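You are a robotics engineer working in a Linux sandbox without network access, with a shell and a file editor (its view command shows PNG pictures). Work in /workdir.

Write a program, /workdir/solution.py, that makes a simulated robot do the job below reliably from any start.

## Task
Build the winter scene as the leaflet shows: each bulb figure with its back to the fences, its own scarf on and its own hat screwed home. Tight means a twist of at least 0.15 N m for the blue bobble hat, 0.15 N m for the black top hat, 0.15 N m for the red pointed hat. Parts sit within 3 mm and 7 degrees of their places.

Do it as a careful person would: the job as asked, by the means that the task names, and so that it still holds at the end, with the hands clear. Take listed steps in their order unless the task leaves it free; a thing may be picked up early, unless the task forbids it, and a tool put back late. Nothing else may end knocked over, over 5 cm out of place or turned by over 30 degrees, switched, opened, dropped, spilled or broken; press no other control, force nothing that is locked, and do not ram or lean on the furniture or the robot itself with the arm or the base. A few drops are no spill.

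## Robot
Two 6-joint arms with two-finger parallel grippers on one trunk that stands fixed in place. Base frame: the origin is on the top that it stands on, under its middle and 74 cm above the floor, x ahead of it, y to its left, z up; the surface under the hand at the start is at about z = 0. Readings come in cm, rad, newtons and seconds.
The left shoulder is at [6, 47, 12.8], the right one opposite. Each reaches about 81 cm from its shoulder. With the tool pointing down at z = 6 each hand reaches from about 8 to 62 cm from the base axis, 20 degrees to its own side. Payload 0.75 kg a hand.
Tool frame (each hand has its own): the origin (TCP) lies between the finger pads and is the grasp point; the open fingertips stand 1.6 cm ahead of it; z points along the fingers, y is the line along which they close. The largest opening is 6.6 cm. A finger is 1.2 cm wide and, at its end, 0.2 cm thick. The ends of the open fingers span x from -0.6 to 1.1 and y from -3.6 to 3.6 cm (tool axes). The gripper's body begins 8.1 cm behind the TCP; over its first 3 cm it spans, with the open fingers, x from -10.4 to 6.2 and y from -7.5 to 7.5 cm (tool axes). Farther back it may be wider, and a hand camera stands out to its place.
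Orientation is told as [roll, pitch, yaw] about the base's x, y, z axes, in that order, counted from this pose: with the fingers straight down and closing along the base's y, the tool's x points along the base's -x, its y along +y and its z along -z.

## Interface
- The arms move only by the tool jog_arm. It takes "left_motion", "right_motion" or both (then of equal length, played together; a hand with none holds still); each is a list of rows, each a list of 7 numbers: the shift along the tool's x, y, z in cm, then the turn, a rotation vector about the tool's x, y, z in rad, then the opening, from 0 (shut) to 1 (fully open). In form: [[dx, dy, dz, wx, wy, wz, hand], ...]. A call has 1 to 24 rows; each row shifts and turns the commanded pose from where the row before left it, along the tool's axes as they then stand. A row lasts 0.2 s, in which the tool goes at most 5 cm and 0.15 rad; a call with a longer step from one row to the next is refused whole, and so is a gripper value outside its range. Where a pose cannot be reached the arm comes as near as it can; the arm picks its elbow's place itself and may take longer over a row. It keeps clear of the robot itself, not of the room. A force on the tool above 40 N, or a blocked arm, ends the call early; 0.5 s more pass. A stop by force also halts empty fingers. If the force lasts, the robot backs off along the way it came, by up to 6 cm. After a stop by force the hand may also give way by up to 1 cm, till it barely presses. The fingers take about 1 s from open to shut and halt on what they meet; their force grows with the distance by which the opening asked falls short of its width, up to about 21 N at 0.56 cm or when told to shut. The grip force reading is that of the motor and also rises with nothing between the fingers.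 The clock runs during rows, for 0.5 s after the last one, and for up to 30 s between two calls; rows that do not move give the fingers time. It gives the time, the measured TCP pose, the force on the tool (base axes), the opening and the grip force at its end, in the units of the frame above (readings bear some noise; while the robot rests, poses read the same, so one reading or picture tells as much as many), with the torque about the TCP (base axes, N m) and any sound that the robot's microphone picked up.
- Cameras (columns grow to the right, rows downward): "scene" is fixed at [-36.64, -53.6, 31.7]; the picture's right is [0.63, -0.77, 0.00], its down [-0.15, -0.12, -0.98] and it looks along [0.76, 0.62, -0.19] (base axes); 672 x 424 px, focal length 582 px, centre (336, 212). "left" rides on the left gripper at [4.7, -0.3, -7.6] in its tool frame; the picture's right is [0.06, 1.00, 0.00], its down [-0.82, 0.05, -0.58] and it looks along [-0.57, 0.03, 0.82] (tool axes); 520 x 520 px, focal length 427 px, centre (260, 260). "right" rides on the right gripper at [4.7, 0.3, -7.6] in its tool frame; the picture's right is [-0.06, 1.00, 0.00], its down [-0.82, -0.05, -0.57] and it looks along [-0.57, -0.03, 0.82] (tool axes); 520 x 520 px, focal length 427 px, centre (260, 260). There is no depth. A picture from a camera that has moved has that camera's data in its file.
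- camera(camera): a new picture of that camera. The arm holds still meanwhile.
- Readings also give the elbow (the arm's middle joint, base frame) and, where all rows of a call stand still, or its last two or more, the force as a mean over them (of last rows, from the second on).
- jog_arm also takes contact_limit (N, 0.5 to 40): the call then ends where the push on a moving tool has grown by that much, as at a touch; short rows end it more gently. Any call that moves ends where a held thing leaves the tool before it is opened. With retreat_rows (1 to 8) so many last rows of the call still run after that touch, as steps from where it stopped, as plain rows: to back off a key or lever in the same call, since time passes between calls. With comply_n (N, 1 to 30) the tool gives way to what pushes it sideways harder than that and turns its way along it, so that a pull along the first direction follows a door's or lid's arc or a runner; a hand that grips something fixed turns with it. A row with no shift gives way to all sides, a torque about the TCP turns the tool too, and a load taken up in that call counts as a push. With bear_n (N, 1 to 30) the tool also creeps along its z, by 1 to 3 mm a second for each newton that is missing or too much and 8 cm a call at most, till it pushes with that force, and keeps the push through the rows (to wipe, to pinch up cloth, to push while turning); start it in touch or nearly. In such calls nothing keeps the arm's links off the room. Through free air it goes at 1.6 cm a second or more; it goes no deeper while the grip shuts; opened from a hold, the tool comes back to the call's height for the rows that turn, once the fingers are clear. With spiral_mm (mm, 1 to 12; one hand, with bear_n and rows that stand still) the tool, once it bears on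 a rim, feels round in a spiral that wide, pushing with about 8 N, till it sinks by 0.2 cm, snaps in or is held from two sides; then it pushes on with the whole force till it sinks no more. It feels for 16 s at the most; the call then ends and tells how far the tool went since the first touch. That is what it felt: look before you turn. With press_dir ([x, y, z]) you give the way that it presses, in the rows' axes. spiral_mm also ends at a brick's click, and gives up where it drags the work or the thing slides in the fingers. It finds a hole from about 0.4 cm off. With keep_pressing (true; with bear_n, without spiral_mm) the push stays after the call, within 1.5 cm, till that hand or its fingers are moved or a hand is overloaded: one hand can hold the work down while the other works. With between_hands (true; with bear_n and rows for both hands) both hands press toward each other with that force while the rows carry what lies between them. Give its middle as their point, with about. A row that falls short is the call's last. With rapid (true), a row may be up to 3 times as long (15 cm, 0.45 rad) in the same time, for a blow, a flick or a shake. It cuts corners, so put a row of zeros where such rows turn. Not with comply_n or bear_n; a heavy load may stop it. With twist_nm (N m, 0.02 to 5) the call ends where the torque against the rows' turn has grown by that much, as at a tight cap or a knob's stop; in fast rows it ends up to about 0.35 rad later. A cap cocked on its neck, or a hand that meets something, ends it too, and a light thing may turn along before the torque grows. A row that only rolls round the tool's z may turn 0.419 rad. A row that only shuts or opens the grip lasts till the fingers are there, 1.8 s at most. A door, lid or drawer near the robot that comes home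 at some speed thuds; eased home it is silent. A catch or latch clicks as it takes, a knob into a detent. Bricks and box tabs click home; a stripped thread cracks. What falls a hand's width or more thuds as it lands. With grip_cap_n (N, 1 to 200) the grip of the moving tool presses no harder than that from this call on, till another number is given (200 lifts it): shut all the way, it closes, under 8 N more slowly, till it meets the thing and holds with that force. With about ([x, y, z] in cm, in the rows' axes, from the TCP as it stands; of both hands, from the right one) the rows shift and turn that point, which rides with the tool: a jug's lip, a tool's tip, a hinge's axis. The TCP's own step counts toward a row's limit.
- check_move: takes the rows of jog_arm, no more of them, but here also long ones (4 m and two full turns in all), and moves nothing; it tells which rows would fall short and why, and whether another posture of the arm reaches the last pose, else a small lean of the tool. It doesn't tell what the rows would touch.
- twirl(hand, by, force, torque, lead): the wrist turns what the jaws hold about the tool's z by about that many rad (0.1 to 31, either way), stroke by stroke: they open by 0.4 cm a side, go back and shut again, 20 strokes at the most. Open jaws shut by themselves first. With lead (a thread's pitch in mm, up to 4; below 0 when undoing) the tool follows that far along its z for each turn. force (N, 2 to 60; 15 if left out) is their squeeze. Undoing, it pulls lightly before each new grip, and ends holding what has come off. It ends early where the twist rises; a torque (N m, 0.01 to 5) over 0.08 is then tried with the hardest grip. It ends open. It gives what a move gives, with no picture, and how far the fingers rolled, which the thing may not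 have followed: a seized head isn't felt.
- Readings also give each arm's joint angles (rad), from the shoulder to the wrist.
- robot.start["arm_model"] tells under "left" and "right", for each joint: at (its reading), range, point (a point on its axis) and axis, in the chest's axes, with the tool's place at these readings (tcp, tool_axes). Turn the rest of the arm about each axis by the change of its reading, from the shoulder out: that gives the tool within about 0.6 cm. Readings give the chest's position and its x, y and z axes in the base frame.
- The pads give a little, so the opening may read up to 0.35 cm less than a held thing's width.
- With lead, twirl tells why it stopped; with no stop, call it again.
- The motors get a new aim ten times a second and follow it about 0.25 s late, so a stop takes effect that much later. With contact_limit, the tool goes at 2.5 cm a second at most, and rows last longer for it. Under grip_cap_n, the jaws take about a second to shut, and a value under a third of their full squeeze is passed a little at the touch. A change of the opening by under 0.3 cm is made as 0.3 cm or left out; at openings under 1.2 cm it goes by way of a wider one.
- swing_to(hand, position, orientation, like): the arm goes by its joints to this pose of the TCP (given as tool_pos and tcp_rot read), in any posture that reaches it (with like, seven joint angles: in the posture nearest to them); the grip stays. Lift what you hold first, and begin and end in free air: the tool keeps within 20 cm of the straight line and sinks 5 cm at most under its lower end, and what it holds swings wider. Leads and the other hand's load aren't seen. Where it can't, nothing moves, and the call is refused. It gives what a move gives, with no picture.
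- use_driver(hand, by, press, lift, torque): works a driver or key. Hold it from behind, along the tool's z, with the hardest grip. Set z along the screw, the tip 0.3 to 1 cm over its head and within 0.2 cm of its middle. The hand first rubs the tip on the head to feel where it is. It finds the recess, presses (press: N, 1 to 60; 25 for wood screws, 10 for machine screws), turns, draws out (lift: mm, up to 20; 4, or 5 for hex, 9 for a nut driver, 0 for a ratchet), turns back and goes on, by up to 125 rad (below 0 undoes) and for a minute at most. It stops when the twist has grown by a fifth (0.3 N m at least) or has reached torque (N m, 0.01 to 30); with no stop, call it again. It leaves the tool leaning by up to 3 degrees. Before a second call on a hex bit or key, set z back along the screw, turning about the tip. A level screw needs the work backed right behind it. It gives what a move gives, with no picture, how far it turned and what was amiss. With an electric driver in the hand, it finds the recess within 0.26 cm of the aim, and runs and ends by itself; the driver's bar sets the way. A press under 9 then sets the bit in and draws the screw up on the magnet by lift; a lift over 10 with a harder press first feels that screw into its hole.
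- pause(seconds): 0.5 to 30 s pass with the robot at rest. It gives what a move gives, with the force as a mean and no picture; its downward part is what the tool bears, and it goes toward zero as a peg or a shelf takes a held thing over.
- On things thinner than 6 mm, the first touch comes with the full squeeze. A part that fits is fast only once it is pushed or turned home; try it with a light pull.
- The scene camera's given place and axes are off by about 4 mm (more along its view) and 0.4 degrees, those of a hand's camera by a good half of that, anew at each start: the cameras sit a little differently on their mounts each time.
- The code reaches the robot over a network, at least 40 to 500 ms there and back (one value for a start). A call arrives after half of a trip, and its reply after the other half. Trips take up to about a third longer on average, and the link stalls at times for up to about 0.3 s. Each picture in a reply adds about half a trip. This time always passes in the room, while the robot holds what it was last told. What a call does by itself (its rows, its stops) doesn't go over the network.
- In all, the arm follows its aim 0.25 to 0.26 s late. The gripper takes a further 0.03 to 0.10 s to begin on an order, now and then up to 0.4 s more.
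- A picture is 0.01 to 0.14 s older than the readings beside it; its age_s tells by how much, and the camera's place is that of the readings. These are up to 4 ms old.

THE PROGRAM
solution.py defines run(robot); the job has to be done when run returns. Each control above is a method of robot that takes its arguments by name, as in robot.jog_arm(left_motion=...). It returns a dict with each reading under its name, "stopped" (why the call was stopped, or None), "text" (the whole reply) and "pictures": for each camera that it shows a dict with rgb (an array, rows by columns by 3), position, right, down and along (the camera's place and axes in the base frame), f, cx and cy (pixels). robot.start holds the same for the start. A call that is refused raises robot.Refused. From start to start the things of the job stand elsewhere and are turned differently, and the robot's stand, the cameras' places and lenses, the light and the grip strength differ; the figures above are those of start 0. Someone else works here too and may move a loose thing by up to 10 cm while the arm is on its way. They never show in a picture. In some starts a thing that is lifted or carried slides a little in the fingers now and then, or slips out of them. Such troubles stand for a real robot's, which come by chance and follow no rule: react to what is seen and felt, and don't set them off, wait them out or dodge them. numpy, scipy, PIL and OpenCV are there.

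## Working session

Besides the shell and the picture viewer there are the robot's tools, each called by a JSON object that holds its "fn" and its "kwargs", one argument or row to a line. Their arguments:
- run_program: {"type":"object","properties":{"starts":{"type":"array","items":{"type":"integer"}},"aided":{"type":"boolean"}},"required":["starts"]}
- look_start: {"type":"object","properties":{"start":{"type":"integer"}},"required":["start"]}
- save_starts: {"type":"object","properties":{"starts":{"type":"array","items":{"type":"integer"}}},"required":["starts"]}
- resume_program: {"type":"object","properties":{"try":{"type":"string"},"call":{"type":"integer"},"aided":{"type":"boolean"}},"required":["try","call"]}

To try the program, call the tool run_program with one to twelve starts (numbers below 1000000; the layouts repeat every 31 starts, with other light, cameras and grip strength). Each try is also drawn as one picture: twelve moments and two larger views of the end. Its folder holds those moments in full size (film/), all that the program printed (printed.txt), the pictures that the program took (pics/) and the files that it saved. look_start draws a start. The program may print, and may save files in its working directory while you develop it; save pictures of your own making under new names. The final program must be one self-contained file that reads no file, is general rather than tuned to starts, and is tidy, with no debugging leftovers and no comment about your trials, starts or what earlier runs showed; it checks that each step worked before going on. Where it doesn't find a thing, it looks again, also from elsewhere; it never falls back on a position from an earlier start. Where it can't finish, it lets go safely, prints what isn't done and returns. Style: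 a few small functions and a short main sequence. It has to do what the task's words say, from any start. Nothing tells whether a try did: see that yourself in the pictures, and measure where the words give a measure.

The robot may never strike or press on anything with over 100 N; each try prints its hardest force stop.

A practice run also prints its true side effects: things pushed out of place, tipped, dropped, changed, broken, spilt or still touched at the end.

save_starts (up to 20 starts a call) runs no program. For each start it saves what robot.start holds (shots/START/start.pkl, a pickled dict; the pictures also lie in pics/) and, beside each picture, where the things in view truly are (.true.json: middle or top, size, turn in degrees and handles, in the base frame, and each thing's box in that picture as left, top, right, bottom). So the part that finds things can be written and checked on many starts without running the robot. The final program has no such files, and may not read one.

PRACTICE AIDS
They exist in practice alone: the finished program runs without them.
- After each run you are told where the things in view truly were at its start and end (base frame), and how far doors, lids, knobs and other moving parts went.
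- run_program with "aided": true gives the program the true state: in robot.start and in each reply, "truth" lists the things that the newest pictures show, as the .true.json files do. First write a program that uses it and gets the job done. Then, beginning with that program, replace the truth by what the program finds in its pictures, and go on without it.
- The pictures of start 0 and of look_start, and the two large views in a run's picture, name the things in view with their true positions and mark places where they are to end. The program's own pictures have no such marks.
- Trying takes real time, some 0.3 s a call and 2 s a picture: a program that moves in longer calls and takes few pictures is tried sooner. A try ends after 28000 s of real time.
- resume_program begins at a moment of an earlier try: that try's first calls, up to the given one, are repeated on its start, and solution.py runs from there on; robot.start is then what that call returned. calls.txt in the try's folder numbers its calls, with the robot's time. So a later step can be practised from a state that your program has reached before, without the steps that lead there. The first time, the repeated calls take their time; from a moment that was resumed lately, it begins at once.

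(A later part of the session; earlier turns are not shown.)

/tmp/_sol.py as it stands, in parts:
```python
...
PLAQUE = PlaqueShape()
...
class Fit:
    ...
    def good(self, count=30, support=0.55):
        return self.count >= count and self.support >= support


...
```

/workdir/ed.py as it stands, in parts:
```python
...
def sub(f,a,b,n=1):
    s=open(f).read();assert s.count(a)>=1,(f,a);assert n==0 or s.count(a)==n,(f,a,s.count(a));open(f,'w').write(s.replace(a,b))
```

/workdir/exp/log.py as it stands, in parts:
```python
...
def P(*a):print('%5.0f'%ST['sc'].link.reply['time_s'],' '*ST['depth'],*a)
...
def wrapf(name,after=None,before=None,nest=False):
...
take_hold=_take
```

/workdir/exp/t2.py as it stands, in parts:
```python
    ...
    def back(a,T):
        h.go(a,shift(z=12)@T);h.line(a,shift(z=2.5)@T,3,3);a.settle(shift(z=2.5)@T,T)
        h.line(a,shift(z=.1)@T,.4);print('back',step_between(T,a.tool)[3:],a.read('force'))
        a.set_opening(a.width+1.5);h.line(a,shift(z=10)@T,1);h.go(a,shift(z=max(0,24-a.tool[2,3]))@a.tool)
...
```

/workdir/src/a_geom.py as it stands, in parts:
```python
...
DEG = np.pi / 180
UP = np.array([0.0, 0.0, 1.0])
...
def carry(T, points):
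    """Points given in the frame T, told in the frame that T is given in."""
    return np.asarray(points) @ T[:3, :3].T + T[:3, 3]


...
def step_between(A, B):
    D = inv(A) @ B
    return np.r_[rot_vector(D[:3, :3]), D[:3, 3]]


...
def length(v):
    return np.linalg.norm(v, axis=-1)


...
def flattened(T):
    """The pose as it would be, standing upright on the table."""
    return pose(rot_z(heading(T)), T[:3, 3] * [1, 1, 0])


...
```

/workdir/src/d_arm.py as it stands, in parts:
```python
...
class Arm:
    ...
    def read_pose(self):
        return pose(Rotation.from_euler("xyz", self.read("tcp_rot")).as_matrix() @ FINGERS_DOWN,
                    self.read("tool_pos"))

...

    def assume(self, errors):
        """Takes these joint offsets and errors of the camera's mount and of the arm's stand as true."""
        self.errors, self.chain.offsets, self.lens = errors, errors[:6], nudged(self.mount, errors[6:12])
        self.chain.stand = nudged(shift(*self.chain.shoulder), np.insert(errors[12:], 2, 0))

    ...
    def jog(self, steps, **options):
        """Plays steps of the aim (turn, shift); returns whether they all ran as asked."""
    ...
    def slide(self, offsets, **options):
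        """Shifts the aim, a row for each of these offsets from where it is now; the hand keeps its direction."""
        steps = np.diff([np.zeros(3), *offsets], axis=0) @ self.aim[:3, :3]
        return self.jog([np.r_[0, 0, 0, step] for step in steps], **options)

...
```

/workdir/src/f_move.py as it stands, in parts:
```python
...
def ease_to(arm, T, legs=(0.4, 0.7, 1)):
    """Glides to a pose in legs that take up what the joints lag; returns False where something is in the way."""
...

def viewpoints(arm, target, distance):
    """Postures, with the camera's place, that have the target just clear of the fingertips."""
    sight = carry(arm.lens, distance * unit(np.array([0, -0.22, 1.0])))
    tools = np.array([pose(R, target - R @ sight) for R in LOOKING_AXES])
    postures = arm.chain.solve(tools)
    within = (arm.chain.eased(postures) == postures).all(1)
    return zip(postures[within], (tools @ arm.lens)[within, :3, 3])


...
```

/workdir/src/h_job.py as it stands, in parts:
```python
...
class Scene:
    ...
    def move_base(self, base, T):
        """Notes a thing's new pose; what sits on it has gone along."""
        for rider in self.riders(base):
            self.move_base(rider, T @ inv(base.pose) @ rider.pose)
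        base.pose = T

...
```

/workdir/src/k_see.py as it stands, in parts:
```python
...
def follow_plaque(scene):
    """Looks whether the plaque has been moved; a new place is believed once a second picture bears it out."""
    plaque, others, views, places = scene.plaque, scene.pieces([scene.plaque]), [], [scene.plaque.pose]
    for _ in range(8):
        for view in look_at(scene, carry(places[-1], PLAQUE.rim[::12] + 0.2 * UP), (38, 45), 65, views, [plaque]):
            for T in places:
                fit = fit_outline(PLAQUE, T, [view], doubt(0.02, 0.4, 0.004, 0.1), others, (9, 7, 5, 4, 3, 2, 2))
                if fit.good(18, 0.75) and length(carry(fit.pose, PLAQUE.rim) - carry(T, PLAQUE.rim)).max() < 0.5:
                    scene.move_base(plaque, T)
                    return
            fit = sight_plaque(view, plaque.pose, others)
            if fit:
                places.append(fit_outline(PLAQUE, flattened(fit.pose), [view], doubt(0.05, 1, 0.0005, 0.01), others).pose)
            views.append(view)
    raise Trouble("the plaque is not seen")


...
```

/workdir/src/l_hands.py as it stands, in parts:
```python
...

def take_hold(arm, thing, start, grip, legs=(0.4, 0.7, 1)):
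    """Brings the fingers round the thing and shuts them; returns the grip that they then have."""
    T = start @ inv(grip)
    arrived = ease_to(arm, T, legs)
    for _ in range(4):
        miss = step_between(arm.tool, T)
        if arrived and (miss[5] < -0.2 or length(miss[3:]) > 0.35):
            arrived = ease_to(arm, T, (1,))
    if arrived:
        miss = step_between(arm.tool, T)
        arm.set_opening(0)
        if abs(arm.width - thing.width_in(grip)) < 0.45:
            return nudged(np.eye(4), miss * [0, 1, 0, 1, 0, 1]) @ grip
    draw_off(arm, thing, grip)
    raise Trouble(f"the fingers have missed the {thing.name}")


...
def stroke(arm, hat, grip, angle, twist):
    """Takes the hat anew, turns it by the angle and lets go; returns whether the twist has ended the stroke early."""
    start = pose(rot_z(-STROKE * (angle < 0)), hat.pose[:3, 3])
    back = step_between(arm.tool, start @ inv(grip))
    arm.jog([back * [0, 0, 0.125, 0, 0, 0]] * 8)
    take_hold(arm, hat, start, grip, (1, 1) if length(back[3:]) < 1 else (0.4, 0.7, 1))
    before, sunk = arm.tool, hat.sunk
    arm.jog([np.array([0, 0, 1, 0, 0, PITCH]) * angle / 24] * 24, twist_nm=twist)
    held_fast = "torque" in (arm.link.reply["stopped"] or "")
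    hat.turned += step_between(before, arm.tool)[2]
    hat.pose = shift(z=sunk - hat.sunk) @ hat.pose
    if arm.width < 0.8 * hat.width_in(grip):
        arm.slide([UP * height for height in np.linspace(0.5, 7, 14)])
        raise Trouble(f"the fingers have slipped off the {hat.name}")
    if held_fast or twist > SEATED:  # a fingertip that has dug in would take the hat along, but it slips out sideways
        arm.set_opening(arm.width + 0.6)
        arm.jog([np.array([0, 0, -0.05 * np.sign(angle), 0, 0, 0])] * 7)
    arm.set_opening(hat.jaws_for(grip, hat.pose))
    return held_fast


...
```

```bash
cd /workdir && cat src/h_job.py exp/log.py; cat exp/r.py; cat rep.sh ctx.sh
```

```text
# ---------------------------------------------------------------- the job

ANY_TURN = tuple(range(0, 360, 15))
PAD = 0.8  # how far ahead of the TCP the fingers meet a thing
SURE = 0.75  # the merit of a fit that leaves no doubt
PITCH = 0.36 / (2 * np.pi)  # how far a hat goes down for each rad


@dataclass(frozen=True)
class Pinch:
    """A place where the fingers may take a thing."""
    point: tuple
    width: float
    firm: bool = True  # if not, it only serves to get the thing out of a corner
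    pad: float = PAD
    roll: float = 0.0  # at 0 they close across the thing's axis, at a right angle along it

    def grip(self, azimuth=0.0, pitch=0.0):
        """The thing's pose in the tool's frame."""
        return inv(pose(rot_z(azimuth) @ rot_x(self.roll) @ hand_axes(0, pitch), self.point) @ shift(z=-self.pad))


@dataclass(eq=False)
class Thing:
    """A part of the scene. Its angles are in degrees."""
    name: str
    shape: Shape
    base: "Thing" = None  # what it goes into or onto
    spot: tuple = (0, 0, 0)  # where it is put, in the base's frame
    fits: tuple = ANY_TURN  # the turns that it may have there
    depth: float = 1.1  # how far it goes down into or over its base
    thread: float = 0.0  # how much farther it is screwed
    tips: tuple = ((0, 0, 0.3),)  # the points that meet the base first
    pinches: tuple = ()  # best first
    stands: bool = True  # whether it can be stood on the table
    turns: tuple = (0,)  # turns that look different
    tilts: tuple = ()  # tilts at which it may lie about
    least_merit: float = 0.56  # of a fit that is believed
    pose: np.ndarray = None
    last_seen: np.ndarray = None
    face_seen: bool = False
    placed: bool = False
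    caught: bool = False  # whether its thread may have taken, so that its base would be lifted with it
    turned: float = 0.0  # how far it has been screwed on, in rad
    tight: bool = False
    tries: int = 0
    troubles: int = 0

    @property
    def middle(self):
        return carry(self.pose, self.shape.middle)

    @property
    def snug(self):
        """Whether it goes into a close hole, rather than loosely over a figure."""
        return self.base.shape is PLAQUE

    @property
    def sunk(self):
        return np.clip(self.turned * PITCH, 0, self.thread)

    @property
    def done(self):
        return self.placed and (self.tight or not self.thread)

    def alike(self, T):
        """The poses that are as good as this one."""
        return [T @ pose(rot_z(turn * DEG)) for turn in self.fits]

    def places(self):
        return self.alike(self.base.pose @ shift(*self.spot) @ shift(z=-self.sunk))

    def width_in(self, grip):
        pad = carry(inv(grip), PAD * UP)
        return min(self.pinches, key=lambda pinch: length(pinch.point - pad)).width

    def jaws_for(self, grip, T):
        """The opening that clears it at this pose; a hat on a figure gets more, to peel it off a pad that it clings to."""
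        return min(self.width_in(grip) + (3.0 if self.thread and T[2, 3] > 9 else 1.8), OPENING)

    def nearest_place(self, T):
        return min(self.places(), key=lambda place: abs(heading(inv(place) @ T)))

    def in_place(self, T, play=0.0):
        """Whether it sits in its place when it has this pose, as nearly as pictures can tell; it may lean more by the play."""
        if not self.base.placed:
            return False
        off = inv(self.nearest_place(T)) @ T
        aside, above = length(carry(off, self.shape.middle)[:2]), off[2, 3]
        upright = lean(off) < (2.8 if not self.stands else 5 if self.snug else 6) * DEG + play
        return bool(aside < 0.5 + 2 * play and abs(above) < 0.45 and upright and abs(heading(off)) < 30 * DEG)

    def settle(self):
        """Notes that it sits in its place, which then tells its pose better than pictures do."""
        self.pose, self.placed = self.nearest_place(self.pose), True

    def lose(self):
        """Notes that it is no longer where it was."""
        self.last_seen = self.last_seen if self.pose is None else self.middle
        self.pose, self.placed, self.face_seen = None, False, False

    def adopt(self, fit):
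        """Takes the fit's pose if it is likely enough; returns whether it is."""
        if fit.merit < self.least_merit:
            return False
        self.face_seen = fit.face_seen or self.face_seen and length(step_between(self.pose, fit.pose)[:3]) < 30 * DEG
        self.pose = fit.pose
        return True


def leaflet_steps(plaque):
    """The parts, step by step as the leaflet has them; the figures face the plaque's -y, away from the fences."""
    cap, ball = Pinch((0, 0, 10.2), 2.5), Pinch((0, 0, 4.4), 6.0, False)
    figures = [Thing(name, shape, plaque, (*pocket, 0.7), (0,), pinches=(cap, ball), turns=(0, 180, 90, 270), tilts=(104,))
               for name, shape, pocket in zip(("penguin", "snowman", "elf"), (PENGUIN, SNOWMAN, ELF), PLAQUE.POCKETS)]
    rims = Pinch((0, 0, 0.75), 5.55), Pinch((0, 0, 1.05), 5.55)
    scarves = [Thing(f"{paint} scarf", scarf(paint), figure, (0, 0, 6.2), depth=5.3, pinches=rims)
               for paint, figure in zip(("yellow", "red", "purple"), figures)]
    crown, bobble = Pinch((0, 0, 1.75), 3.35), Pinch((0, 0, 5.6), 1.1, False, 1.25)
    kinds = (("bobble", BOBBLE_HAT, (crown,), 100), ("top", TOP_HAT, (crown,), 97), ("pointed", POINTED_HAT, (crown, bobble), 108))
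    hats = [Thing(f"{name} hat", shape, figure, (0, 0, 10.08), depth=1.4, thread=0.72, pinches=pinches, tilts=(tilt,))
            for (name, shape, pinches, tilt), figure in zip(kinds, figures)]
    sides = (("left", -1), ("right", 1))
    rails = Pinch((0, 0, 5.15), 0.72), *(Pinch((x, 0, 4.95), 0.72) for x in (-1.4, 1.4, -3.1, 3.1))
    picket = (Pinch((0, 0, 4.0), 4.6, False, 1.35, roll * DEG) for roll in (90, -90))
    fence_pinches = (*rails, *picket)
    fences = [Thing(f"{name} fence", FENCE, plaque, (4.7 * side, 5, 0.7), (0, 180), tips=((-3, 0, 0.3), (3, 0, 0.3)),
                    pinches=fence_pinches, stands=False, turns=ANY_TURN[:12], tilts=(90,), least_merit=0.45) for name, side in sides]
    tiers = Pinch((0, 0, 7.7), 2.25), Pinch((0, 0, 3.45), 3.85)
    trees = [Thing(f"{name} tree", TREE, plaque, (12.5 * side, 4, 0.7), pinches=tiers, stands=False, tilts=(75, 102))
             for name, side in sides]
    return [figures, scarves, hats, fences, trees]


class Scene:
    """What is known of the arms and of the things on the table."""

    def __init__(self, robot):
        self.link = Link(robot)
        self.arms = [Arm(self.link, side) for side in ("left", "right")]
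        self.plaque = Thing("plaque", PLAQUE, fits=(0,), pinches=(Pinch((0, -5.62, 1.85), 2.7),), placed=True)
        self.steps = leaflet_steps(self.plaque)
        self.things = [thing for step in self.steps for thing in step]
        self.furniture, self.ground = [(UNSEEN, np.eye(4))], None

    def other(self, arm):
        return self.arms[arm is self.arms[0]]

    def riders(self, base):
        return [thing for thing in self.things if thing.base is base and thing.placed]

    def covered(self, thing):
        """Whether a scarf or a hat has been put on over it."""
        later = self.things[self.things.index(thing) + 1:]
        return any(t.base in (thing, thing.base) and not t.snug and (t.placed or t.caught) for t in later)

    def move_base(self, base, T):
        """Notes a thing's new pose; what sits on it has gone along."""
        for rider in self.riders(base):
            self.move_base(rider, T @ inv(base.pose) @ rider.pose)
        base.pose = T

    def pieces(self, without=()):
        """The shapes and poses of what stands on the table."""
        left_out = [*without, *(arm.load for arm in self.arms)]
        return self.furniture + [(t.shape, t.pose) for t in (self.plaque, *self.things) if t.pose is not None and t not in left_out]

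    def around(self, thing):
        """What a hand has to keep clear of while it handles the thing."""
        return [(TRUNK, np.eye(4))] + self.pieces([thing])

    def obstacles(self, arm):
        mate = self.other(arm)
        return self.around(None) + [piece for q in (mate.q, *mate.booked) for piece in mate.pieces(q)]

    def screens(self, arm, without=()):
        """What may hide things from this arm's camera."""
        mate = self.other(arm)
        return [p for p in self.pieces(without) if p[0] is not UNSEEN] + mate.pieces()[:5 if mate.load in without else None]

    def picture(self, arm):
        view = arm.picture()
        view.robot = self.other(arm).pieces()[:5] + arm.pieces()[3:5] + [a.foot for a in self.arms]
        view.tools = {a: a.tool for a in self.arms}
        return view


import pickle,sys,os,time,traceback,functools
LOG=[];ST=dict(sc=None,depth=0,truth={},G=np.eye(4),tag='',t0=time.time())
KEY={'purple scarf':'purple','bobble hat':'bobble','pointed hat':'pointed'}
def key_of(th):return KEY.get(th.name,th.name.replace('left ','').replace('right ',''))
def P(*a):print('%5.0f'%ST['sc'].link.reply['time_s'],' '*ST['depth'],*a)
def strip(r):return {k:v for k,v in r.items() if k not in('truth','text','pictures')}
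def rel(A,B):
    d=inv(A)@B;return 'd%s t%.1f y%.1f'%((d[:3,3]).round(2),lean(d)/DEG,heading(d)/DEG)
def note_truth(T):
    for t in T or []:
        if 'yaw' not in t:continue
        L=ST['truth'].setdefault(t['name'],[]);two='tree' in t['name'] or 'fence' in t['name']
        old=min(L,key=lambda o:length(np.array(o['centre'])-t['centre']),default=None)
        if two:
            same=[u for u in T if u['name']==t['name']]
            if len({tuple(u['centre']) for u in same})>1:L[:]=list({tuple(u['centre']):u for u in same}.values());continue
            if old is not None and length(np.array(old['centre'])-t['centre'])<.5:L.remove(old)
            L.append(t);L[:]=L[-4:];continue
        if old is not None:
            d=length(np.array(old['centre'])-t['centre']);cur=ST.get('cur')
            if (d>.35 or abs(old['tilt']-t['tilt'])>6) and not(cur and key_of(cur) in t['name']):P('!!MOVED',t['name'],old['centre'],old['yaw'],old['tilt'],'->',t['centre'],t['yaw'],t['tilt'])
            L.remove(old)
        L.append(t)
def truth(th,T):
    ts=[t for t in ST.get('now') or [] if key_of(th) in t['name']]
    if not ts or T is None:return 'T?'
    m=carry(T,th.shape.middle);t=min(ts,key=lambda t:length(carry(ST['G'],t['centre'])-m))
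    s='Terr%s tilt %.0f/%d'%((m-carry(ST['G'],t['centre'])).round(2),lean(T)/DEG,t['tilt'])
    if len(th.turns)>1 and t['tilt']<20:s+=' yaw%.0f'%wrap((heading(T)-heading(ST['G']))/DEG-t['yaw'],360 if th.shape.marks else 180)
    return s
def _picture(s,a,_pic=Scene.picture):
    ST['calls']+=1;r=s.link.robot.camera(camera=a.side);a.picture=lambda:View(a,r['pictures'][a.side]);v=_pic(s,a)
    rec=dict(tag=ST['tag'],side=a.side,pic={k:x for k,x in r['pictures'][a.side].items() if k!='rgb'},png=cv2.imencode('.png',v.rgb)[1],truth=r.get('truth'),read=strip(s.link.reply),t=r.get('time_s'),
        things={t.name:(t.pose,t.placed) for t in(s.plaque,*s.things)},loads={b.side:(b.load.name,b.grip) for b in s.arms if b.load})
    v.n=ST['n']=ST.get('n',-1)+1
    with open('log.pkl','ab') as f:pickle.dump(rec,f)
    if r.get('truth'):ST['now']=r['truth']
    note_truth(r.get('truth'));return v
Scene.picture=_picture
def _call(s,control,_c=Link.call,**k):
    ST['calls']+=1;r=_c(s,control,**k);extra=[l for l in r['text'].split('\n') if any(w in l.lower() for w in('sound','heard','thud','click','crack','reach'))and 'joints allow' not in l]
    if (r['stopped'] and 'torque grew' not in r['stopped']) or extra:P('!!',(r['stopped'] or '').replace('the commanded pose is now the measured one','')[:100],[e.split('can:')[-1] for e in extra],[(a.q,a.tool[:3,3].round(),a.read('force')) for a in ST['sc'].arms if a.side+'_motion' in k],ST['tag'])
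    return r
Link.call=_call
def wrapf(name,after=None,before=None,nest=False):
    f=globals()[name]
    @functools.wraps(f)
    def g(*a,**k):
        m=before(*a,**k) if before else None
        ST['depth']+=nest;old=ST['tag'];ST['tag']=name if nest else old
        try:r=f(*a,**k)
        finally:ST['depth']-=nest;ST['tag']=old
        if after:after(r,m,*a,**k)
        return r
    globals()[name]=g
def fs(f):return 'm%.2f(l%.2f s%.2f n%d)%s'%(f.merit,f.likeness,f.support,f.count,' face' if f.face_seen else '')
def vs(V):return [v.n for v in V] if len(V)<9 else len(V)
def a_cal(r,m,sc):
    t=ST['truth'].get('pale blue plaque')
    if t:ST['G']=sc.plaque.pose@inv(pose(rot_z(t[0]['yaw']*DEG),[*t[0]['centre'][:2],0]))
    P('cal',len(r),'miss %.1f'%ST['miss'],sc.plaque.pose[:2,3],round(heading(sc.plaque.pose)/DEG,1),'G',ST['G'][:2,3])
def a_survey(r,m,sc):
    c={a.side:a.errors for a in sc.arms};c.update({a.side+'_col':a.table_colour for a in sc.arms});c['plaque']=sc.plaque.pose;c['furniture']=[T for _,T in sc.furniture];c['G']=ST['G'];c['room']=sc.ground.room
    c['things']={t.name:(t.pose,t.face_seen) for t in sc.things};pickle.dump(c,open('cal.pkl','wb'))
def alltruth():ST['now']=[t for L in ST['truth'].values() for t in L]
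wrapf('calibrate',lambda r,m,*a:ST.update(miss=r[1].max(initial=0)) or (r[1].max(initial=0)>10 and P('calmiss',r[1].round(0))))
wrapf('calibrate_arms',a_cal,nest=True);wrapf('survey',a_survey,nest=True)
wrapf('find',lambda r,m,th,V,*a:(alltruth(),P('find',th.name,vs(V),fs(r),truth(th,r.pose))))
wrapf('find_near',lambda r,m,th,V,o:(alltruth(),P('near',th.name if ST['tag']=='review' else '',vs(V),fs(r),truth(th,r.pose),('| '+rel(th.nearest_place(r.pose),r.pose)) if th.base.placed and length(th.places()[0][:3,3]-r.pose[:3,3])<2 else '')))
wrapf('last_look',lambda r,m,sc,a,th:P('last',ST['n'],fs(r),(th.middle-m).round(2),truth(th,th.pose)),lambda sc,a,th:th.middle)
import resource
def b_adv(sc,th):
    ST['cur']=th;P('==',th.name,th.tries,'cpu%.0f real%.0f mem%d call%d'%(time.process_time(),time.time()-ST['t0'],resource.getrusage(0).ru_maxrss/1024,ST['calls']))
    A=('errors','sag','way','aim','opening','table_colour','booked')
    with open('states.pkl','ab') as f:pickle.dump(dict(call=ST['calls'],thing=th.name,G=ST['G'],truth=ST['truth'],arms=[{k:getattr(a,k) for k in A} for a in sc.arms],room=sc.ground.room,furniture=[T for _,T in sc.furniture],
        things=[{k:getattr(t,k) for k in('pose','last_seen','face_seen','placed','turned','tight','caught','tries','troubles')} for t in(sc.plaque,*sc.things)]),f)
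ST['calls']=0
wrapf('advance',before=b_adv,nest=True)
wrapf('plan_moves',lambda M,m,sc,th:P('plan',*['%s p%.0f @%s %s'%(x.arm.side,180-lean(x.grip)/DEG,carry(inv(x.grip),PAD*UP).round(1),'in' if x.last else x.end[:3,3].round()) for x in M]))
wrapf('grasp',lambda r,m,sc,a,th,s,g,*x:P('grasp',a.side,a.width,step_between(r,g)[3:].round(2)))
def a_ease(r,m,a,T,*x):
    ST['ease_n']=ST.get('ease_n',0)+1;ST.setdefault('ease_miss',[]).append(str(step_between(a.tool,T)[3:].round(2)))
    if not r or length(step_between(a.tool,T)[3:])>.45:P('ease',r,step_between(a.tool,T)[3:].round(2))
wrapf('ease_to',a_ease)
def a_load(r,m,a,V,*x):
    th=a.load;s='';b=th.base;ts=[t for t in ST.get('now') or [] if key_of(th) in t['name']];tb=ST['truth'].get(next((k for k in ST['truth'] if key_of(b) in k),None))
    if ts and tb and b.pose is not None:
        m=carry(r.pose,th.shape.middle);t=min(ts,key=lambda t:length(carry(ST['G'],t['centre'])-m));B=pose(rot_z(tb[0]['yaw']*DEG),tb[0]['centre'])@shift(*-b.shape.middle)
        s='Tmm%s tilt %.0f/%d'%((10*(carry(inv(b.pose),m)-carry(inv(B),t['centre']))).round(1),lean(r.pose)/DEG,t['tilt'])
        if len(th.turns)>1:s+=' yaw%.0f'%wrap((heading(r.pose)-heading(b.pose))/DEG-t['yaw']+tb[0]['yaw'],180)
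    P('load',vs(V),'s%.2f n%d'%(r.support,r.count),rel(a.tool@a.grip,r.pose),s)
wrapf('fit_load',a_load)
def _fo(shape,*a,_f=fit_outline,**k):
    r=_f(shape,*a,**k)
    if ST.get('first'):ST['first']=0;ST['base']=r
    return r
fit_outline=_fo
def b_lined(sc,b,*a):ST['first']=1;return b.pose
wrapf('lined_up',lambda r,m,sc,b,*a:P('base','s%.2f n%d'%(ST['base'].support,ST['base'].count),rel(m,b.pose)),b_lined)
wrapf('sight_plaque',lambda r,m,v,*a:ST['tag']!='calibrate_arms' and (r is None or r.support<.8 or r.count<50) and P('plaque',v.n,r and fs(r)))
wrapf('follow_plaque',lambda r,m,sc:length(sc.plaque.pose-m).max()>1e-9 and P('plaque moved',rel(m,sc.plaque.pose),truth(sc.plaque,sc.plaque.pose)),lambda sc:sc.plaque.pose)
wrapf('better_plaque_pose',lambda r,m,sc:P('slack %.3f'%plaque_slack(sc,sc.plaque.pose),r is not None and ('-> %.3f'%plaque_slack(sc,r),rel(sc.plaque.pose,r))))
wrapf('line_up',lambda r,m,a,g,w:P('lineup %.0fs'%(a.link.reply['time_s']-m),rel(g,a.tool@a.grip)),lambda a,g,w:a.link.reply['time_s'])
wrapf('enter',lambda r,m,a,p,k:not r and P('BLOCKED',rel(p,a.tool@a.grip)))
wrapf('press_home',lambda r,m,a,p:P('home' if r else 'NOT HOME',rel(p,a.tool@a.grip),a.read('force'),a.width))
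def a_stroke(r,m,a,h,g,ang,tw):
    if r or abs(ang)<1 or ang<0:P('turned %.2f of %.2f -> %.1f'%(h.turned-m,ang,h.turned),a.side,r,ST['strokes'][-2:])
wrapf('stroke',a_stroke,lambda a,h,*x:h.turned);ST['strokes']=[]
def _jog(s,steps,_j=Arm.jog,**k):
    b=s.tool;lead=s.aim[:3,3]-s.read_pose()[:3,3];sg=s.motors.tool(s.q+s.sag)[:3,3]-s.read_pose()[:3,3];r=_j(s,steps,**k)
    if 'twist_nm' in k:P('stroke',s.side,'lead',lead,'sag %.2f'%sg[2],'moved',s.tool[:3,3]-b[:3,3],'bend %.2f'%s.q[2],r)
    if 'twist_nm' in k:ST['strokes'].append('%s w%.2f tq%.2f'%('' if r else '!',s.width,s.read('ft_torque')[2]))
    return r
Arm.jog=_jog
wrapf('review',nest=True,before=lambda sc:P('review'));wrapf('put_away',before=lambda sc,a:P('put_away'));wrapf('hand_over',before=lambda *a:P('hand_over'));wrapf('retrieve',before=lambda *a:P('retrieve'));wrapf('bring_back',before=lambda *a:P('bring_back'));wrapf('set_upright',before=lambda *a:P('set_upright'));wrapf('set_down',before=lambda *a:P('set_down'))
wrapf('look_at',lambda r,m,sc,p,*a:not r and P('NO VIEW',np.atleast_2d(p).mean(0)))
def verdict(sc):
    T=ST['truth'];pl=T.get('pale blue plaque')
    if not pl:return
    B=inv(pose(rot_z(pl[0]['yaw']*DEG),[*pl[0]['centre'][:2],0]));out=[]
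    for th in sc.things:
        S=shift(*th.spot) if th.snug else shift(*th.base.spot)@shift(*th.spot)@shift(z=-th.thread);goal=carry(S,th.shape.middle)
        ts=[t for k,L in T.items() if key_of(th) in k for t in L]
        if not ts:out.append(th.name+' ?');continue
        t=min(ts,key=lambda t:length(carry(B,t['centre'])-goal));e=carry(B,t['centre'])-goal;y=wrap(t['yaw']-pl[0]['yaw'],360 if th.shape.marks else 180)*(len(th.turns)>1)
        P('final',th.name,e.round(2),'tilt',t['tilt'],'yaw',y)
        if length(e)>.3 or t['tilt']>6 or abs(y)>6:out.append('%s %.2f t%d y%d'%(th.name,length(e),t['tilt'],y))
    P('VERDICT',out or 'OK','cpu%.0f real%.0f'%(time.process_time(),time.time()-ST['t0']))
_run=run
def _init(s,robot,_i=Scene.__init__):_i(s,robot);ST['sc']=s
Scene.__init__=_init
def run(robot):
    sys.stdout=open('out.txt','w',buffering=1);np.set_printoptions(precision=2,suppress=True,linewidth=170,floatmode='maxprec')
    pickle.dump(dict(robot.start),open('start.pkl','wb'))
    try:resumed(robot,*RESUME) if 'RESUME' in globals() else _run(robot)
    except Exception:print(traceback.format_exc())
    verdict(ST['sc'])

def resumed(robot,name,call):
    d='/workdir/runs/'+name;f=open(d+'/states.pkl','rb')
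    while True:
        S=pickle.load(f)
        if S['call']==call:break
    class R:
        start=pickle.load(open(d+'/start.pkl','rb'))
        def __getattr__(s,k):return getattr(robot,k)
    pickle.dump(R.start,open('start.pkl','wb'));open('cal.pkl','wb').write(open(d+'/cal.pkl','rb').read())
    sc=Scene(R());ST.update(G=S['G'],truth=S['truth'],calls=call);sc.link.call('pause',seconds=.5)
    for a,x in zip(sc.arms,S['arms']):a.__dict__.update(x);a.assume(x['errors'])
    for t,x in zip((sc.plaque,*sc.things),S['things']):t.__dict__.update(x)
    F=S['furniture'];sc.furniture=list(zip((FIGURE_BOARD,HAT_BOARD,LEAFLET,WALLS),[*F[:3],shift(*(F[0]+F[1])[:3,3]/2)]));sc.ground=Ground.__new__(Ground);sc.ground.room=S['room']
    if 'patch' in globals():patch(sc)
    build(sc,[[t for t in s if 'UPTO' not in globals() or sc.things.index(t)<UPTO] for s in sc.steps]);free_hands(sc)

def _setop(s,width,_o=Arm.set_opening,**k):
    _o(s,width,**k)
    if width==0:
        P('shut',ST.get('ease_n'),ST.get('ease_miss'),round(s.width-ST['want'],2)) if ST.get('ease_n',0)>1 else 0
        ST['shut']=(s.width,float(s.read('grip_force')),s.link.reply['stopped'],s.read('force'))
        if abs(s.width-ST['want'])>.45:ST['sc'].picture(s);ST['shut']+=(ST['n'],)
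Arm.set_opening=_setop
def _take(arm,thing,start,grip,*a,_t=take_hold):
    ST['shut']=None;ST['ease_n']=0;ST['ease_miss']=[];ST['want']=thing.width_in(grip)
    try:return _t(arm,thing,start,grip,*a)
    except Trouble:P('MISSED',ST['shut'],'want',thing.width_in(grip));raise
take_hold=_take
RESUME=('074_start161',727);UPTO=9
#!/bin/bash
for d in runs/$1_start*; do echo "--- $d blocked:$(grep -c BLOCKED $d/out.txt)"; grep -E 'Trying|Stopped|VERDICT|!!|NOT HOME|NO VIEW|retrieve|bring_back|set_upright|Not done|Traceback|Error' $d/out.txt | grep -v "MOVED pale" | uniq | cut -c1-${2:-200} | head -${3:-12}; done
#!/bin/bash
# ctx.sh run pattern before [after] [nth]
grep -v "MOVED craft\|MOVED wooden" runs/$1/out.txt | awk -v p="$2" -v b=$3 -v a=${4:-0} -v n=${5:-1} '{L[NR]=$0} $0~p&&++c==n{m=NR} END{for(i=m-b;i<=m+a;i++)if(i in L)print substr(L[i],1,165)}' | sed 's/  */ /g'
```

```bash
cd /workdir && ls runs | tail -8; grep -h "stroke" runs/077*/out.txt | head -30
```

```text
074_start166
074_start167
074_start168
074_start169
074_start170
075_start161
076_start161
077_start161
 1481   stroke right lead [-0.23 -0.04 -0.26] sag 0.23 moved [-0.26  0.34 -0.13] bend 0.54 True
 1558   stroke right lead [-0.06 -0.07  1.1 ] sag 0.30 moved [-0.19  0.28  1.05] bend 0.53 True
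```

```bash
cd /workdir && cat src/j_plan.py
```

```text
# ---------------------------------------------------------------- planning

MEETINGS = np.array([pose(R, (x, 0, 29)) for x in (27, 35) for R in Rotation.random(900, random_state=0).as_matrix()])


@dataclass
class Move:
    """One hand takes a thing and brings it somewhere."""
    arm: Arm
    grip: np.ndarray  # the thing's pose in the tool's frame
    start: np.ndarray = None
    end: np.ndarray = None
    last: bool = False


def grips_of(thing, firm):
    """The grips in which the shut fingers touch the thing only where they pinch it, and a cost for each."""
    grips, costs = [], []
    pinches = [pinch for pinch in thing.pinches if pinch.firm == firm]
    for (rank, pinch), pitch in itertools.product(enumerate(pinches), np.arange(-140, 141, 10) * DEG):
        fingers = hand_pieces(inv(pinch.grip(0, pitch)), pinch.width + 0.4)
        if gap_between(fingers, [(thing.shape, np.eye(4))], 1) > 0:
            for turn in ANY_TURN if thing.shape.marks else (0,):
                grips.append(pinch.grip(turn * DEG, pitch))
                costs.append(abs(pitch) + 0.3 * rank)
    return np.array(grips), np.array(costs)


def rise_for(thing):
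    """How far above its place a thing is held before it goes in."""
    return thing.depth + (1.8 if thing.snug else 1.0)


def lift_for(thing):
    """How far a thing is lifted straight up from where it rests: from a figure, till it is clear of it."""
    return max(2.6, rise_for(thing) if thing.pose[2, 3] > 5 else 0)


class Holds:
    """The ways for an arm to hold a thing, in each of some grips, at any of some poses.

    For each it has three postures: at the pose, risen above it, and with the fingers drawn off.
    """

    def __init__(self, arm, thing, poses, grips, rise, obstacles, ease=1.0):
        self.arm, self.thing, self.poses, self.grips, self.obstacles, self.ease = arm, thing, poses, grips, obstacles, ease
        T = np.array(poses)[:, None] @ np.linalg.inv(grips)
        spans = [carry(grip, thing.shape.points) for grip in grips]
        back = np.array([shift(z=span[np.abs(span[:, 0]) < 2, 2].min(initial=0) - 2.4) for span in spans])
        leaning = arm.chain.solve(np.array([T @ back @ pose(rot_y(lean)) for lean in (0, 0.2, -0.2)]))
        first_easy = np.minimum(arm.chain.slack(leaning), 0.1).argmax(0)
        off = np.take_along_axis(leaning, first_easy[None, ..., None], 0)[0]
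        self.postures = np.stack([arm.chain.solve(T), arm.chain.solve(shift(z=rise) @ T), off], -2)
        slack = arm.chain.slack(self.postures).min(-1)
        bend = self.postures[..., 2].min(-1) - arm.chain.crook
        strains = (0.6 * np.arccos(np.clip(-T[..., 2, 2], -1, 1)) ** 2 + 4 * np.maximum(0.4 - slack, 0) ** 2
                   + 12 * np.maximum(0.65 - bend, 0) ** 2)
        easy = (slack > 0.025 + 0.035 * ease) & (np.ptp(self.postures, axis=-2).max(-1) < 0.9)
        self.strains, self.known = np.where(easy, strains, np.inf), {}

    def crowding(self, p, g, also=()):
        """A cost for how near the open hand comes to other things; infinite if it would touch."""
        at, _, off = self.postures[p, g]
        cost, obstacles = 0, [*self.obstacles, *also]
        for q in (at, (at + off) / 2, off):
            hand, *fingers, upper, fore = self.arm.pieces(q, self.thing.jaws_for(self.grips[g], self.poses[p]))[:5]
            tips = gap_between(fingers, obstacles, min(1.2, lowest(fingers) + 0.1))
            body = gap_between([hand, upper, fore], obstacles, min(lowest([hand]), gap_between([hand], [self.arm.foot], 3.7) - 0.7))
            if tips < 0.25 * self.ease - 0.1 or body < 0.5 * self.ease + 0.15:
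                return np.inf
            cost = max(cost, (1.2 - tips) ** 2 + 0.2 * (3 - body) ** 2)
        return cost

    def best(self, g=0):
        """For a grip: the least cost, and the index of the pose that has it."""
        if g not in self.known:
            self.known[g] = (np.inf, 0)
            for p in np.argsort(self.strains[:, g]):
                if not self.strains[p, g] < self.known[g][0] - 0.05:
                    break
                self.known[g] = min(self.known[g], (self.strains[p, g] + self.crowding(p, g), p))
        return self.known[g]

    def pose_for(self, g):
        return self.poses[self.best(g)[1]]


def postures_for(arm, thing, T, grip, rise=0.0):
    """The arm's postures that hold the thing at a pose, risen above it, and with the fingers drawn off."""
    return Holds(arm, thing, [T], [grip], rise, []).postures[0, 0]


def upright_at(spot):
    return [pose(rot_z(turn * DEG), (*spot[:2], 0)) for turn in ANY_TURN]


def rests(scene, thing, lying, count=12):
    """Ways to set the thing down on bare table within easy reach of one arm or both, each a list of poses."""
    radius = 1 + (thing.shape.radius if lying else length(thing.shape.half[:2]))
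    free = scene.ground.free_spots(radius)
    free = free[np.min([shape.distance(carry(inv(T), free + UP)) for shape, T in scene.around(thing)], 0) > radius]
    far = np.array([np.abs(length((free - arm.chain.shoulder)[:, :2]) - 42) for arm in scene.arms])
    costs = np.array([far.min(0) + 0.15 * length(free - thing.middle), far.max(0)]) + np.maximum(18 - free[:, 0], 0)
    for k in range(count if len(free) else 0):
        spot = free[costs[k % 2].argmin()]
        costs += 100 * (length(free - spot) < 6)
        for way in range(0, 360, 60) if lying and thing.tilts else ():
            yield [shift(*spot) @ T for T in resting(thing.shape, thing.tilts[-1:], (way,), (90, 270))]
        if not lying:
            yield upright_at(spot)


class Planner:
    """Finds ways to bring a thing to its place, where needed by way of the table or from hand to hand."""

    def __init__(self, scene, thing, ease, firm=True):
        self.scene, self.thing, self.ease, self.obstacles = scene, thing, ease, scene.around(thing)
        self.grips, self.costs = grips_of(thing, firm)
        variety = 0.4 * max(thing.troubles - 1, 0)  # after repeated trouble, other grips get a chance
        self.costs += np.random.default_rng(thing.troubles).normal(0, variety, len(self.costs))
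        self.lying, start = lean(thing.pose) > 45 * DEG, thing.pose
        if self.lying and thing.shape is not FENCE:  # a round thing's roll is counted from the top
            start = start @ pose(rot_z(np.arctan2(start[2, 1], start[2, 0])))
        self.takes, self.puts = self.holds(thing.alike(start), lift_for(thing)), self.holds(thing.places(), rise_for(thing))

    def holds(self, poses, rise=2.6):
        return [Holds(arm, self.thing, poses, self.grips, rise, self.obstacles, self.ease) for arm in self.scene.arms]

    def move(self, takes, puts, limit):
        """The cheapest move of one hand that costs less than the limit, or None."""
        best = None
        for take, put in zip(takes, puts):
            least = self.costs + take.strains.min(0) + put.strains.min(0)
            for g in np.argsort(least):
                if not least[g] < limit - 0.1:
                    break
                cost = self.costs[g] + take.best(g)[0]
                if cost < limit and cost + put.best(g)[0] < limit:
                    limit = cost + put.best(g)[0]
                    best = Move(take.arm, self.grips[g], take.pose_for(g), put.pose_for(g), puts is self.puts)
        return best

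    def direct(self, limit):
        face_unknown = self.thing.shape.marks and self.lying
        move = None if face_unknown else self.move(self.takes, self.puts, limit)
        return move and [move]

    def goes_on(self, rest, limit):
        """Whether the thing can be taken from this pose to its place or, if it lies, at least be stood up."""
        takes = self.holds(self.thing.alike(rest))
        if lean(rest) > 45 * DEG and self.thing.stands and self.move(takes, self.holds(upright_at(rest[:2, 3])), limit):
            return True
        return bool(self.move(takes, self.puts, limit))

    def by_table(self, limit, lying=False, onward=None):
        """A move that sets the thing down where it can be taken anew, in the grips of this planner or of the onward one."""
        for ends in rests(self.scene, self.thing, lying) if (self.lying if lying else self.thing.stands) else ():
            move = self.move(self.takes, self.holds(ends), limit)
            if move and (onward or self).goes_on(move.end, limit):
                return [move]
        return None

    def meeting(self, giver, first, second):
        """A pose in the air at which the thing can go from this arm's grip to the other's, as each of them has it."""
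        thing, taker = self.thing, self.scene.other(giver)
        for grip in thing.alike(second)[::1 + len(thing.fits) // 10]:
            if gap_between(*(hand_pieces(inv(g), thing.jaws_for(g, MEETINGS[0])) for g in (first, grip)), 0.9) < 0.9:
                continue
            give, take = (Holds(arm, thing, MEETINGS, [g], 0, self.obstacles) for arm, g in ((giver, first), (taker, grip)))
            strains = (give.strains + take.strains)[:, 0]
            for p in np.argsort(strains)[:6]:
                if strains[p] + sum(a.crowding(p, 0, b.arm.pieces(b.postures[p, 0, 0], 2)[:5])
                                    for a, b in ((give, take), (take, give))) < 6:
                    return MEETINGS[p], MEETINGS[p] @ inv(grip) @ second
        return None

    def ends(self, all_holds):
        """Each way to take the thing or to put it in, as a move that stays where it is, with its cost."""
        last = all_holds is self.puts
        for holds, (g, grip) in itertools.product(all_holds, enumerate(self.grips)):
            yield holds.best(g)[0] + last * self.costs[g], Move(holds.arm, grip, holds.pose_for(g), holds.pose_for(g), last)

    def linked(self, moves):
        """Lets each of the moves end where the next one can take over; returns whether that is possible."""
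        for give, take in itertools.pairwise(moves):
            meeting = self.meeting(give.arm, give.grip, take.grip)
            if not meeting:
                return False
            give.end, take.start = meeting
        return True

    def by_hand(self, limit, onward=None):
        """Moves between which the thing goes to the other hand and, if need be, back; the later ones in the onward grips."""
        onward = onward or self
        pairs = () if self.thing.stands else itertools.product(self.ends(self.takes), onward.ends(onward.puts))
        options = sorted(((a + b, first, last) for (a, first), (b, last) in pairs if a + b < limit), key=lambda option: option[0])
        across = [[first, last] for _, first, last in options if first.arm is not last.arm]
        there_and_back = ([first, Move(self.scene.other(first.arm), grip), last]
                          for _, first, last in options if first.arm is last.arm for grip in onward.grips[np.argsort(onward.costs)])
        return next(filter(self.linked, [*across, *itertools.islice(there_and_back, 1500)]), None)


def plan_moves(scene, thing):
    """The next moves on the thing's way to its place."""
    for ease, limit in ((1, 5), (0.2, 7.5)):
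        planner = Planner(scene, thing, ease)
        moves = (planner.direct(limit - 1.3) or planner.by_table(limit - 1.3) or planner.direct(limit) or planner.by_table(limit)
                 or planner.by_hand(limit + 2) or planner.by_table(limit, lying=True))
        if not (moves or thing.pinches[-1].firm):
            makeshift = Planner(scene, thing, ease, False)
            moves = (makeshift.by_table(limit, False, planner) or makeshift.by_hand(limit + 2, planner)
                     or makeshift.by_table(limit, True, planner))
        if moves:
            return moves
    raise Trouble(f"there is no way to bring the {thing.name} to its place")


def plaque_slack(scene, T):
    """With the plaque at this pose: how easily the hats and fences are reached from straight above."""
    spots = [carry(T, (*pocket, 13.3)) for pocket in PLAQUE.POCKETS] + [carry(T, (x, 5, z)) for x in (-4.7, 4.7) for z in (7, 10)]
    slacks = []
    for arm in scene.arms:
        tools = [pose(hand_axes(np.arctan2(*(spot - arm.chain.shoulder)[1::-1])), spot) for spot in spots]
        slacks.append(arm.chain.slack(arm.chain.solve(np.array(tools))))
    return np.max(slacks, 0).min()


def better_plaque_pose(scene):
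    """A free pose near the plaque's own at which the arms reach it well, or None if it lies well enough."""
    def cost(T):
        step = step_between(scene.plaque.pose, T)
        return 0.004 * length(step[3:]) + 0.06 * length(step[:3]) - min(plaque_slack(scene, T), 0.12)

    if plaque_slack(scene, scene.plaque.pose) > 0.085:
        return None
    others = scene.around(scene.plaque)
    steps = [(x, y, turn) for x, y, turn in grid(np.arange(-4, 4.1, 0.5), np.arange(-4, 4.1, 0.5), (-18, -9, 0, 9, 18))
             if np.hypot(x, y) < 4.05]
    for T in sorted((scene.plaque.pose @ pose(rot_z(turn * DEG), (x, y, 0)) for x, y, turn in steps), key=cost):
        if cost(T) > cost(scene.plaque.pose) - 0.01:
            break
        way = step_between(scene.plaque.pose, T)
        gaps = [gap_between([(PLAQUE, nudged(scene.plaque.pose, share * way))], others, 1) for share in (0, 0.5, 1)]
        if min(gaps[1:]) >= min(gaps[0], 0.9):
            return T
    return None
```

```bash
cd /workdir && cp -r src old/src_1340 && cat > _e.py <<'EOF'
from ed import sub
sub('src/d_arm.py','''    def assume(self, errors):''','''    @property
    def lead(self):
        """How far the aim lies from where the tool has got to."""
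        return self.aim[:3, 3] - self.read_pose()[:3, 3]

    def assume(self, errors):''')
sub('src/f_move.py','''def viewpoints(''','''def edge_to(arm, T):
    """Takes up, by small steps of the aim, what the tool still lacks to a pose; above all, it is not to be too deep."""
    most = np.repeat((0.08, 1.0), 3)
    for _ in range(8):
        miss = step_between(arm.tool, T)
        if length(arm.lead) > 1.4 or (length(miss[:3]) < 2 * DEG and length(miss[3:]) < 0.35 and miss[5] > -0.2):
            return
        arm.jog([np.clip(miss, -most, most)])


def viewpoints(''')
sub('src/l_hands.py','''def take_hold(arm, thing, start, grip, legs=(0.4, 0.7, 1)):''','''def take_hold(arm, thing, start, grip):''')
sub('src/l_hands.py','''    arrived = ease_to(arm, T, legs)
    for _ in range(4):
        miss = step_between(arm.tool, T)
        if arrived and (miss[5] < -0.2 or length(miss[3:]) > 0.35):
            arrived = ease_to(arm, T, (1,))
    if arrived:
        miss''','''    if length((arm.tool - T)[:3, 3]) < 1 or ease_to(arm, T):
        edge_to(arm, T)
        miss''')
sub('src/l_hands.py','''    take_hold(arm, hat, start, grip, (1, 1) if length(back[3:]) < 1 else (0.4, 0.7, 1))
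''','''    take_hold(arm, hat, start, grip)
    arm.slide([-arm.lead - 0.1 * UP])  # while it rolls, the hand creeps to its aim and would take the figure along
''')
sub('src/k_see.py','''                if fit.good(18, 0.75) and length(carry(fit.pose, PLAQUE.rim) - carry(T, PLAQUE.rim)).max() < 0.5:
                    scene.move_base(plaque, T)
''','''                apart = length(carry(fit.pose, PLAQUE.rim) - carry(T, PLAQUE.rim)).max()
                if fit.good(18, 0.75) and apart < 0.5:
                    scene.move_base(plaque, T if apart < 0.3 else flattened(fit.pose))
''')
sub('src/h_job.py','''        return bool(aside < 0.5 + 2 * play and''','''        return bool(aside < (0.8 if self.thread else 0.5) + 2 * play and''')
sub('exp/log.py','''wrapf('ease_to',a_ease)''','''wrapf('ease_to',a_ease)
wrapf('edge_to',lambda r,m,a,T:ST['calls']>m[0] and P('edge',ST['calls']-m[0],m[1][3:].round(2),'%.1f'%(length(m[1][:3])/DEG),'->',step_between(a.tool,T)[3:].round(2),'%.1f'%(length(step_between(a.tool,T)[:3])/DEG),'lead',a.lead),lambda a,T:(ST['calls'],step_between(a.tool,T)))''')
sub('exp/log.py','''        P('shut',ST.get('ease_n'),ST.get('ease_miss'),round(s.width-ST['want'],2)) if ST.get('ease_n',0)>1 else 0
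''','')
EOF
python3 _e.py; grep -n "def flattened" -A5 src/a_geom.py; ./build.sh src/z_main.py exp/log.py exp/r.py
```

```text
109:def flattened(T):
110-    """The pose as it would be, standing upright on the table."""
111-    return pose(rot_z(heading(T)), T[:3, 3] * [1, 1, 0])
112-
113-
114-def grid(*axes):
2485 solution.py
```

{"fn": "resume_program", "kwargs": {
  "try": "074_start161",
  "call": 727,
  "aided": true
}}

```text
start 161: the program ran to its end; ended at 1643 s after 100 calls; force stops 0; side effects: none; picture: runs/078_start161/film.png
truly, at the start (base frame, cm): pale blue plaque middle [33.9, -2.6, 0.9], turned 18.0 degrees; penguin bulb middle [44.5, 28.4, 6.6], turned -95.0 degrees; yellow scarf ring middle [31.0, -40.3, 2.0], turned 90.0 degrees; snowman bulb middle [43.9, 20.9, 6.6], turned -5.0 degrees; red scarf ring middle [31.0, -24.7, 2.0], turned 90.0 degrees; elf bulb middle [45.2, 35.9, 6.6], turned -95.0 degrees; purple scarf ring middle [31.0, -32.5, 2.0], turned 90.0 degrees; wooden fir tree middle [37.6, 27.2, 5.7], turned 71.0 degrees; craft stick fence middle [29.1, 35.8, 4.0], turned -95.0 degrees; wooden fir tree middle [34.9, 21.2, 5.7], turned 85.0 degrees; craft stick fence middle [28.1, 23.8, 4.0], turned -95.0 degrees; blue bobble hat middle [38.3, -27.6, 3.1], turned 36.0 degrees; black top hat middle [50.8, -39.5, 2.3], turned -14.0 degrees; red pointed hat middle [50.0, -29.3, 2.0], turned 150.0 degrees; figure board middle [37.6, 29.0, 1.2], turned -95.0 degrees; hat board middle [37.0, -32.5, 0.8], turned -90.0 degrees
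truly, at the end (base frame, cm): pale blue plaque middle [32.7, -4.0, 0.9], turned 17.0 degrees; penguin bulb middle [24.9, -9.3, 6.5], turned 14.0 degrees; yellow scarf ring middle [24.9, -9.3, 7.4], turned 20.0 degrees; snowman bulb middle [33.5, -6.7, 6.5], turned 15.0 degrees; red scarf ring middle [33.5, -6.7, 7.4], turned 16.0 degrees; elf bulb middle [42.1, -4.1, 6.5], turned 16.0 degrees; purple scarf ring middle [42.2, -4.1, 7.4], turned -136.0 degrees; wooden fir tree middle [37.6, 27.2, 5.7], turned 71.0 degrees; craft stick fence middle [29.1, 35.8, 4.0], turned -95.0 degrees; wooden fir tree middle [34.9, 21.2, 5.7], turned 85.0 degrees; craft stick fence middle [28.1, 23.8, 4.0], turned -95.0 degrees; blue bobble hat middle [24.9, -9.3, 12.4], turned 58.0 degrees; black top hat middle [33.5, -6.7, 11.8], turned -16.0 degrees; red pointed hat middle [42.1, -4.1, 13.2], turned -168.0 degrees; red tea towel middle [39.1, 53.6, 1.7], its own corners [[39.8, 44.3, 0.8], [22.1, 50.2, 0.9], [58.7, 54.6, 0.1], [38.8, 44.5, 0.1]], 37% lying open; yellow t-shirt middle [43.2, -56.9, 3.1], its own corners (two of the hem, then the upper outer ends) [[44.3, -60.1, 0.9], [45.0, -57.5, 0.1], [51.8, -51.1, 0.1], [33.2, -59.6, 0.2]], the middle of its top edge [41.5, -52.5, 0.2], 21% lying open
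```

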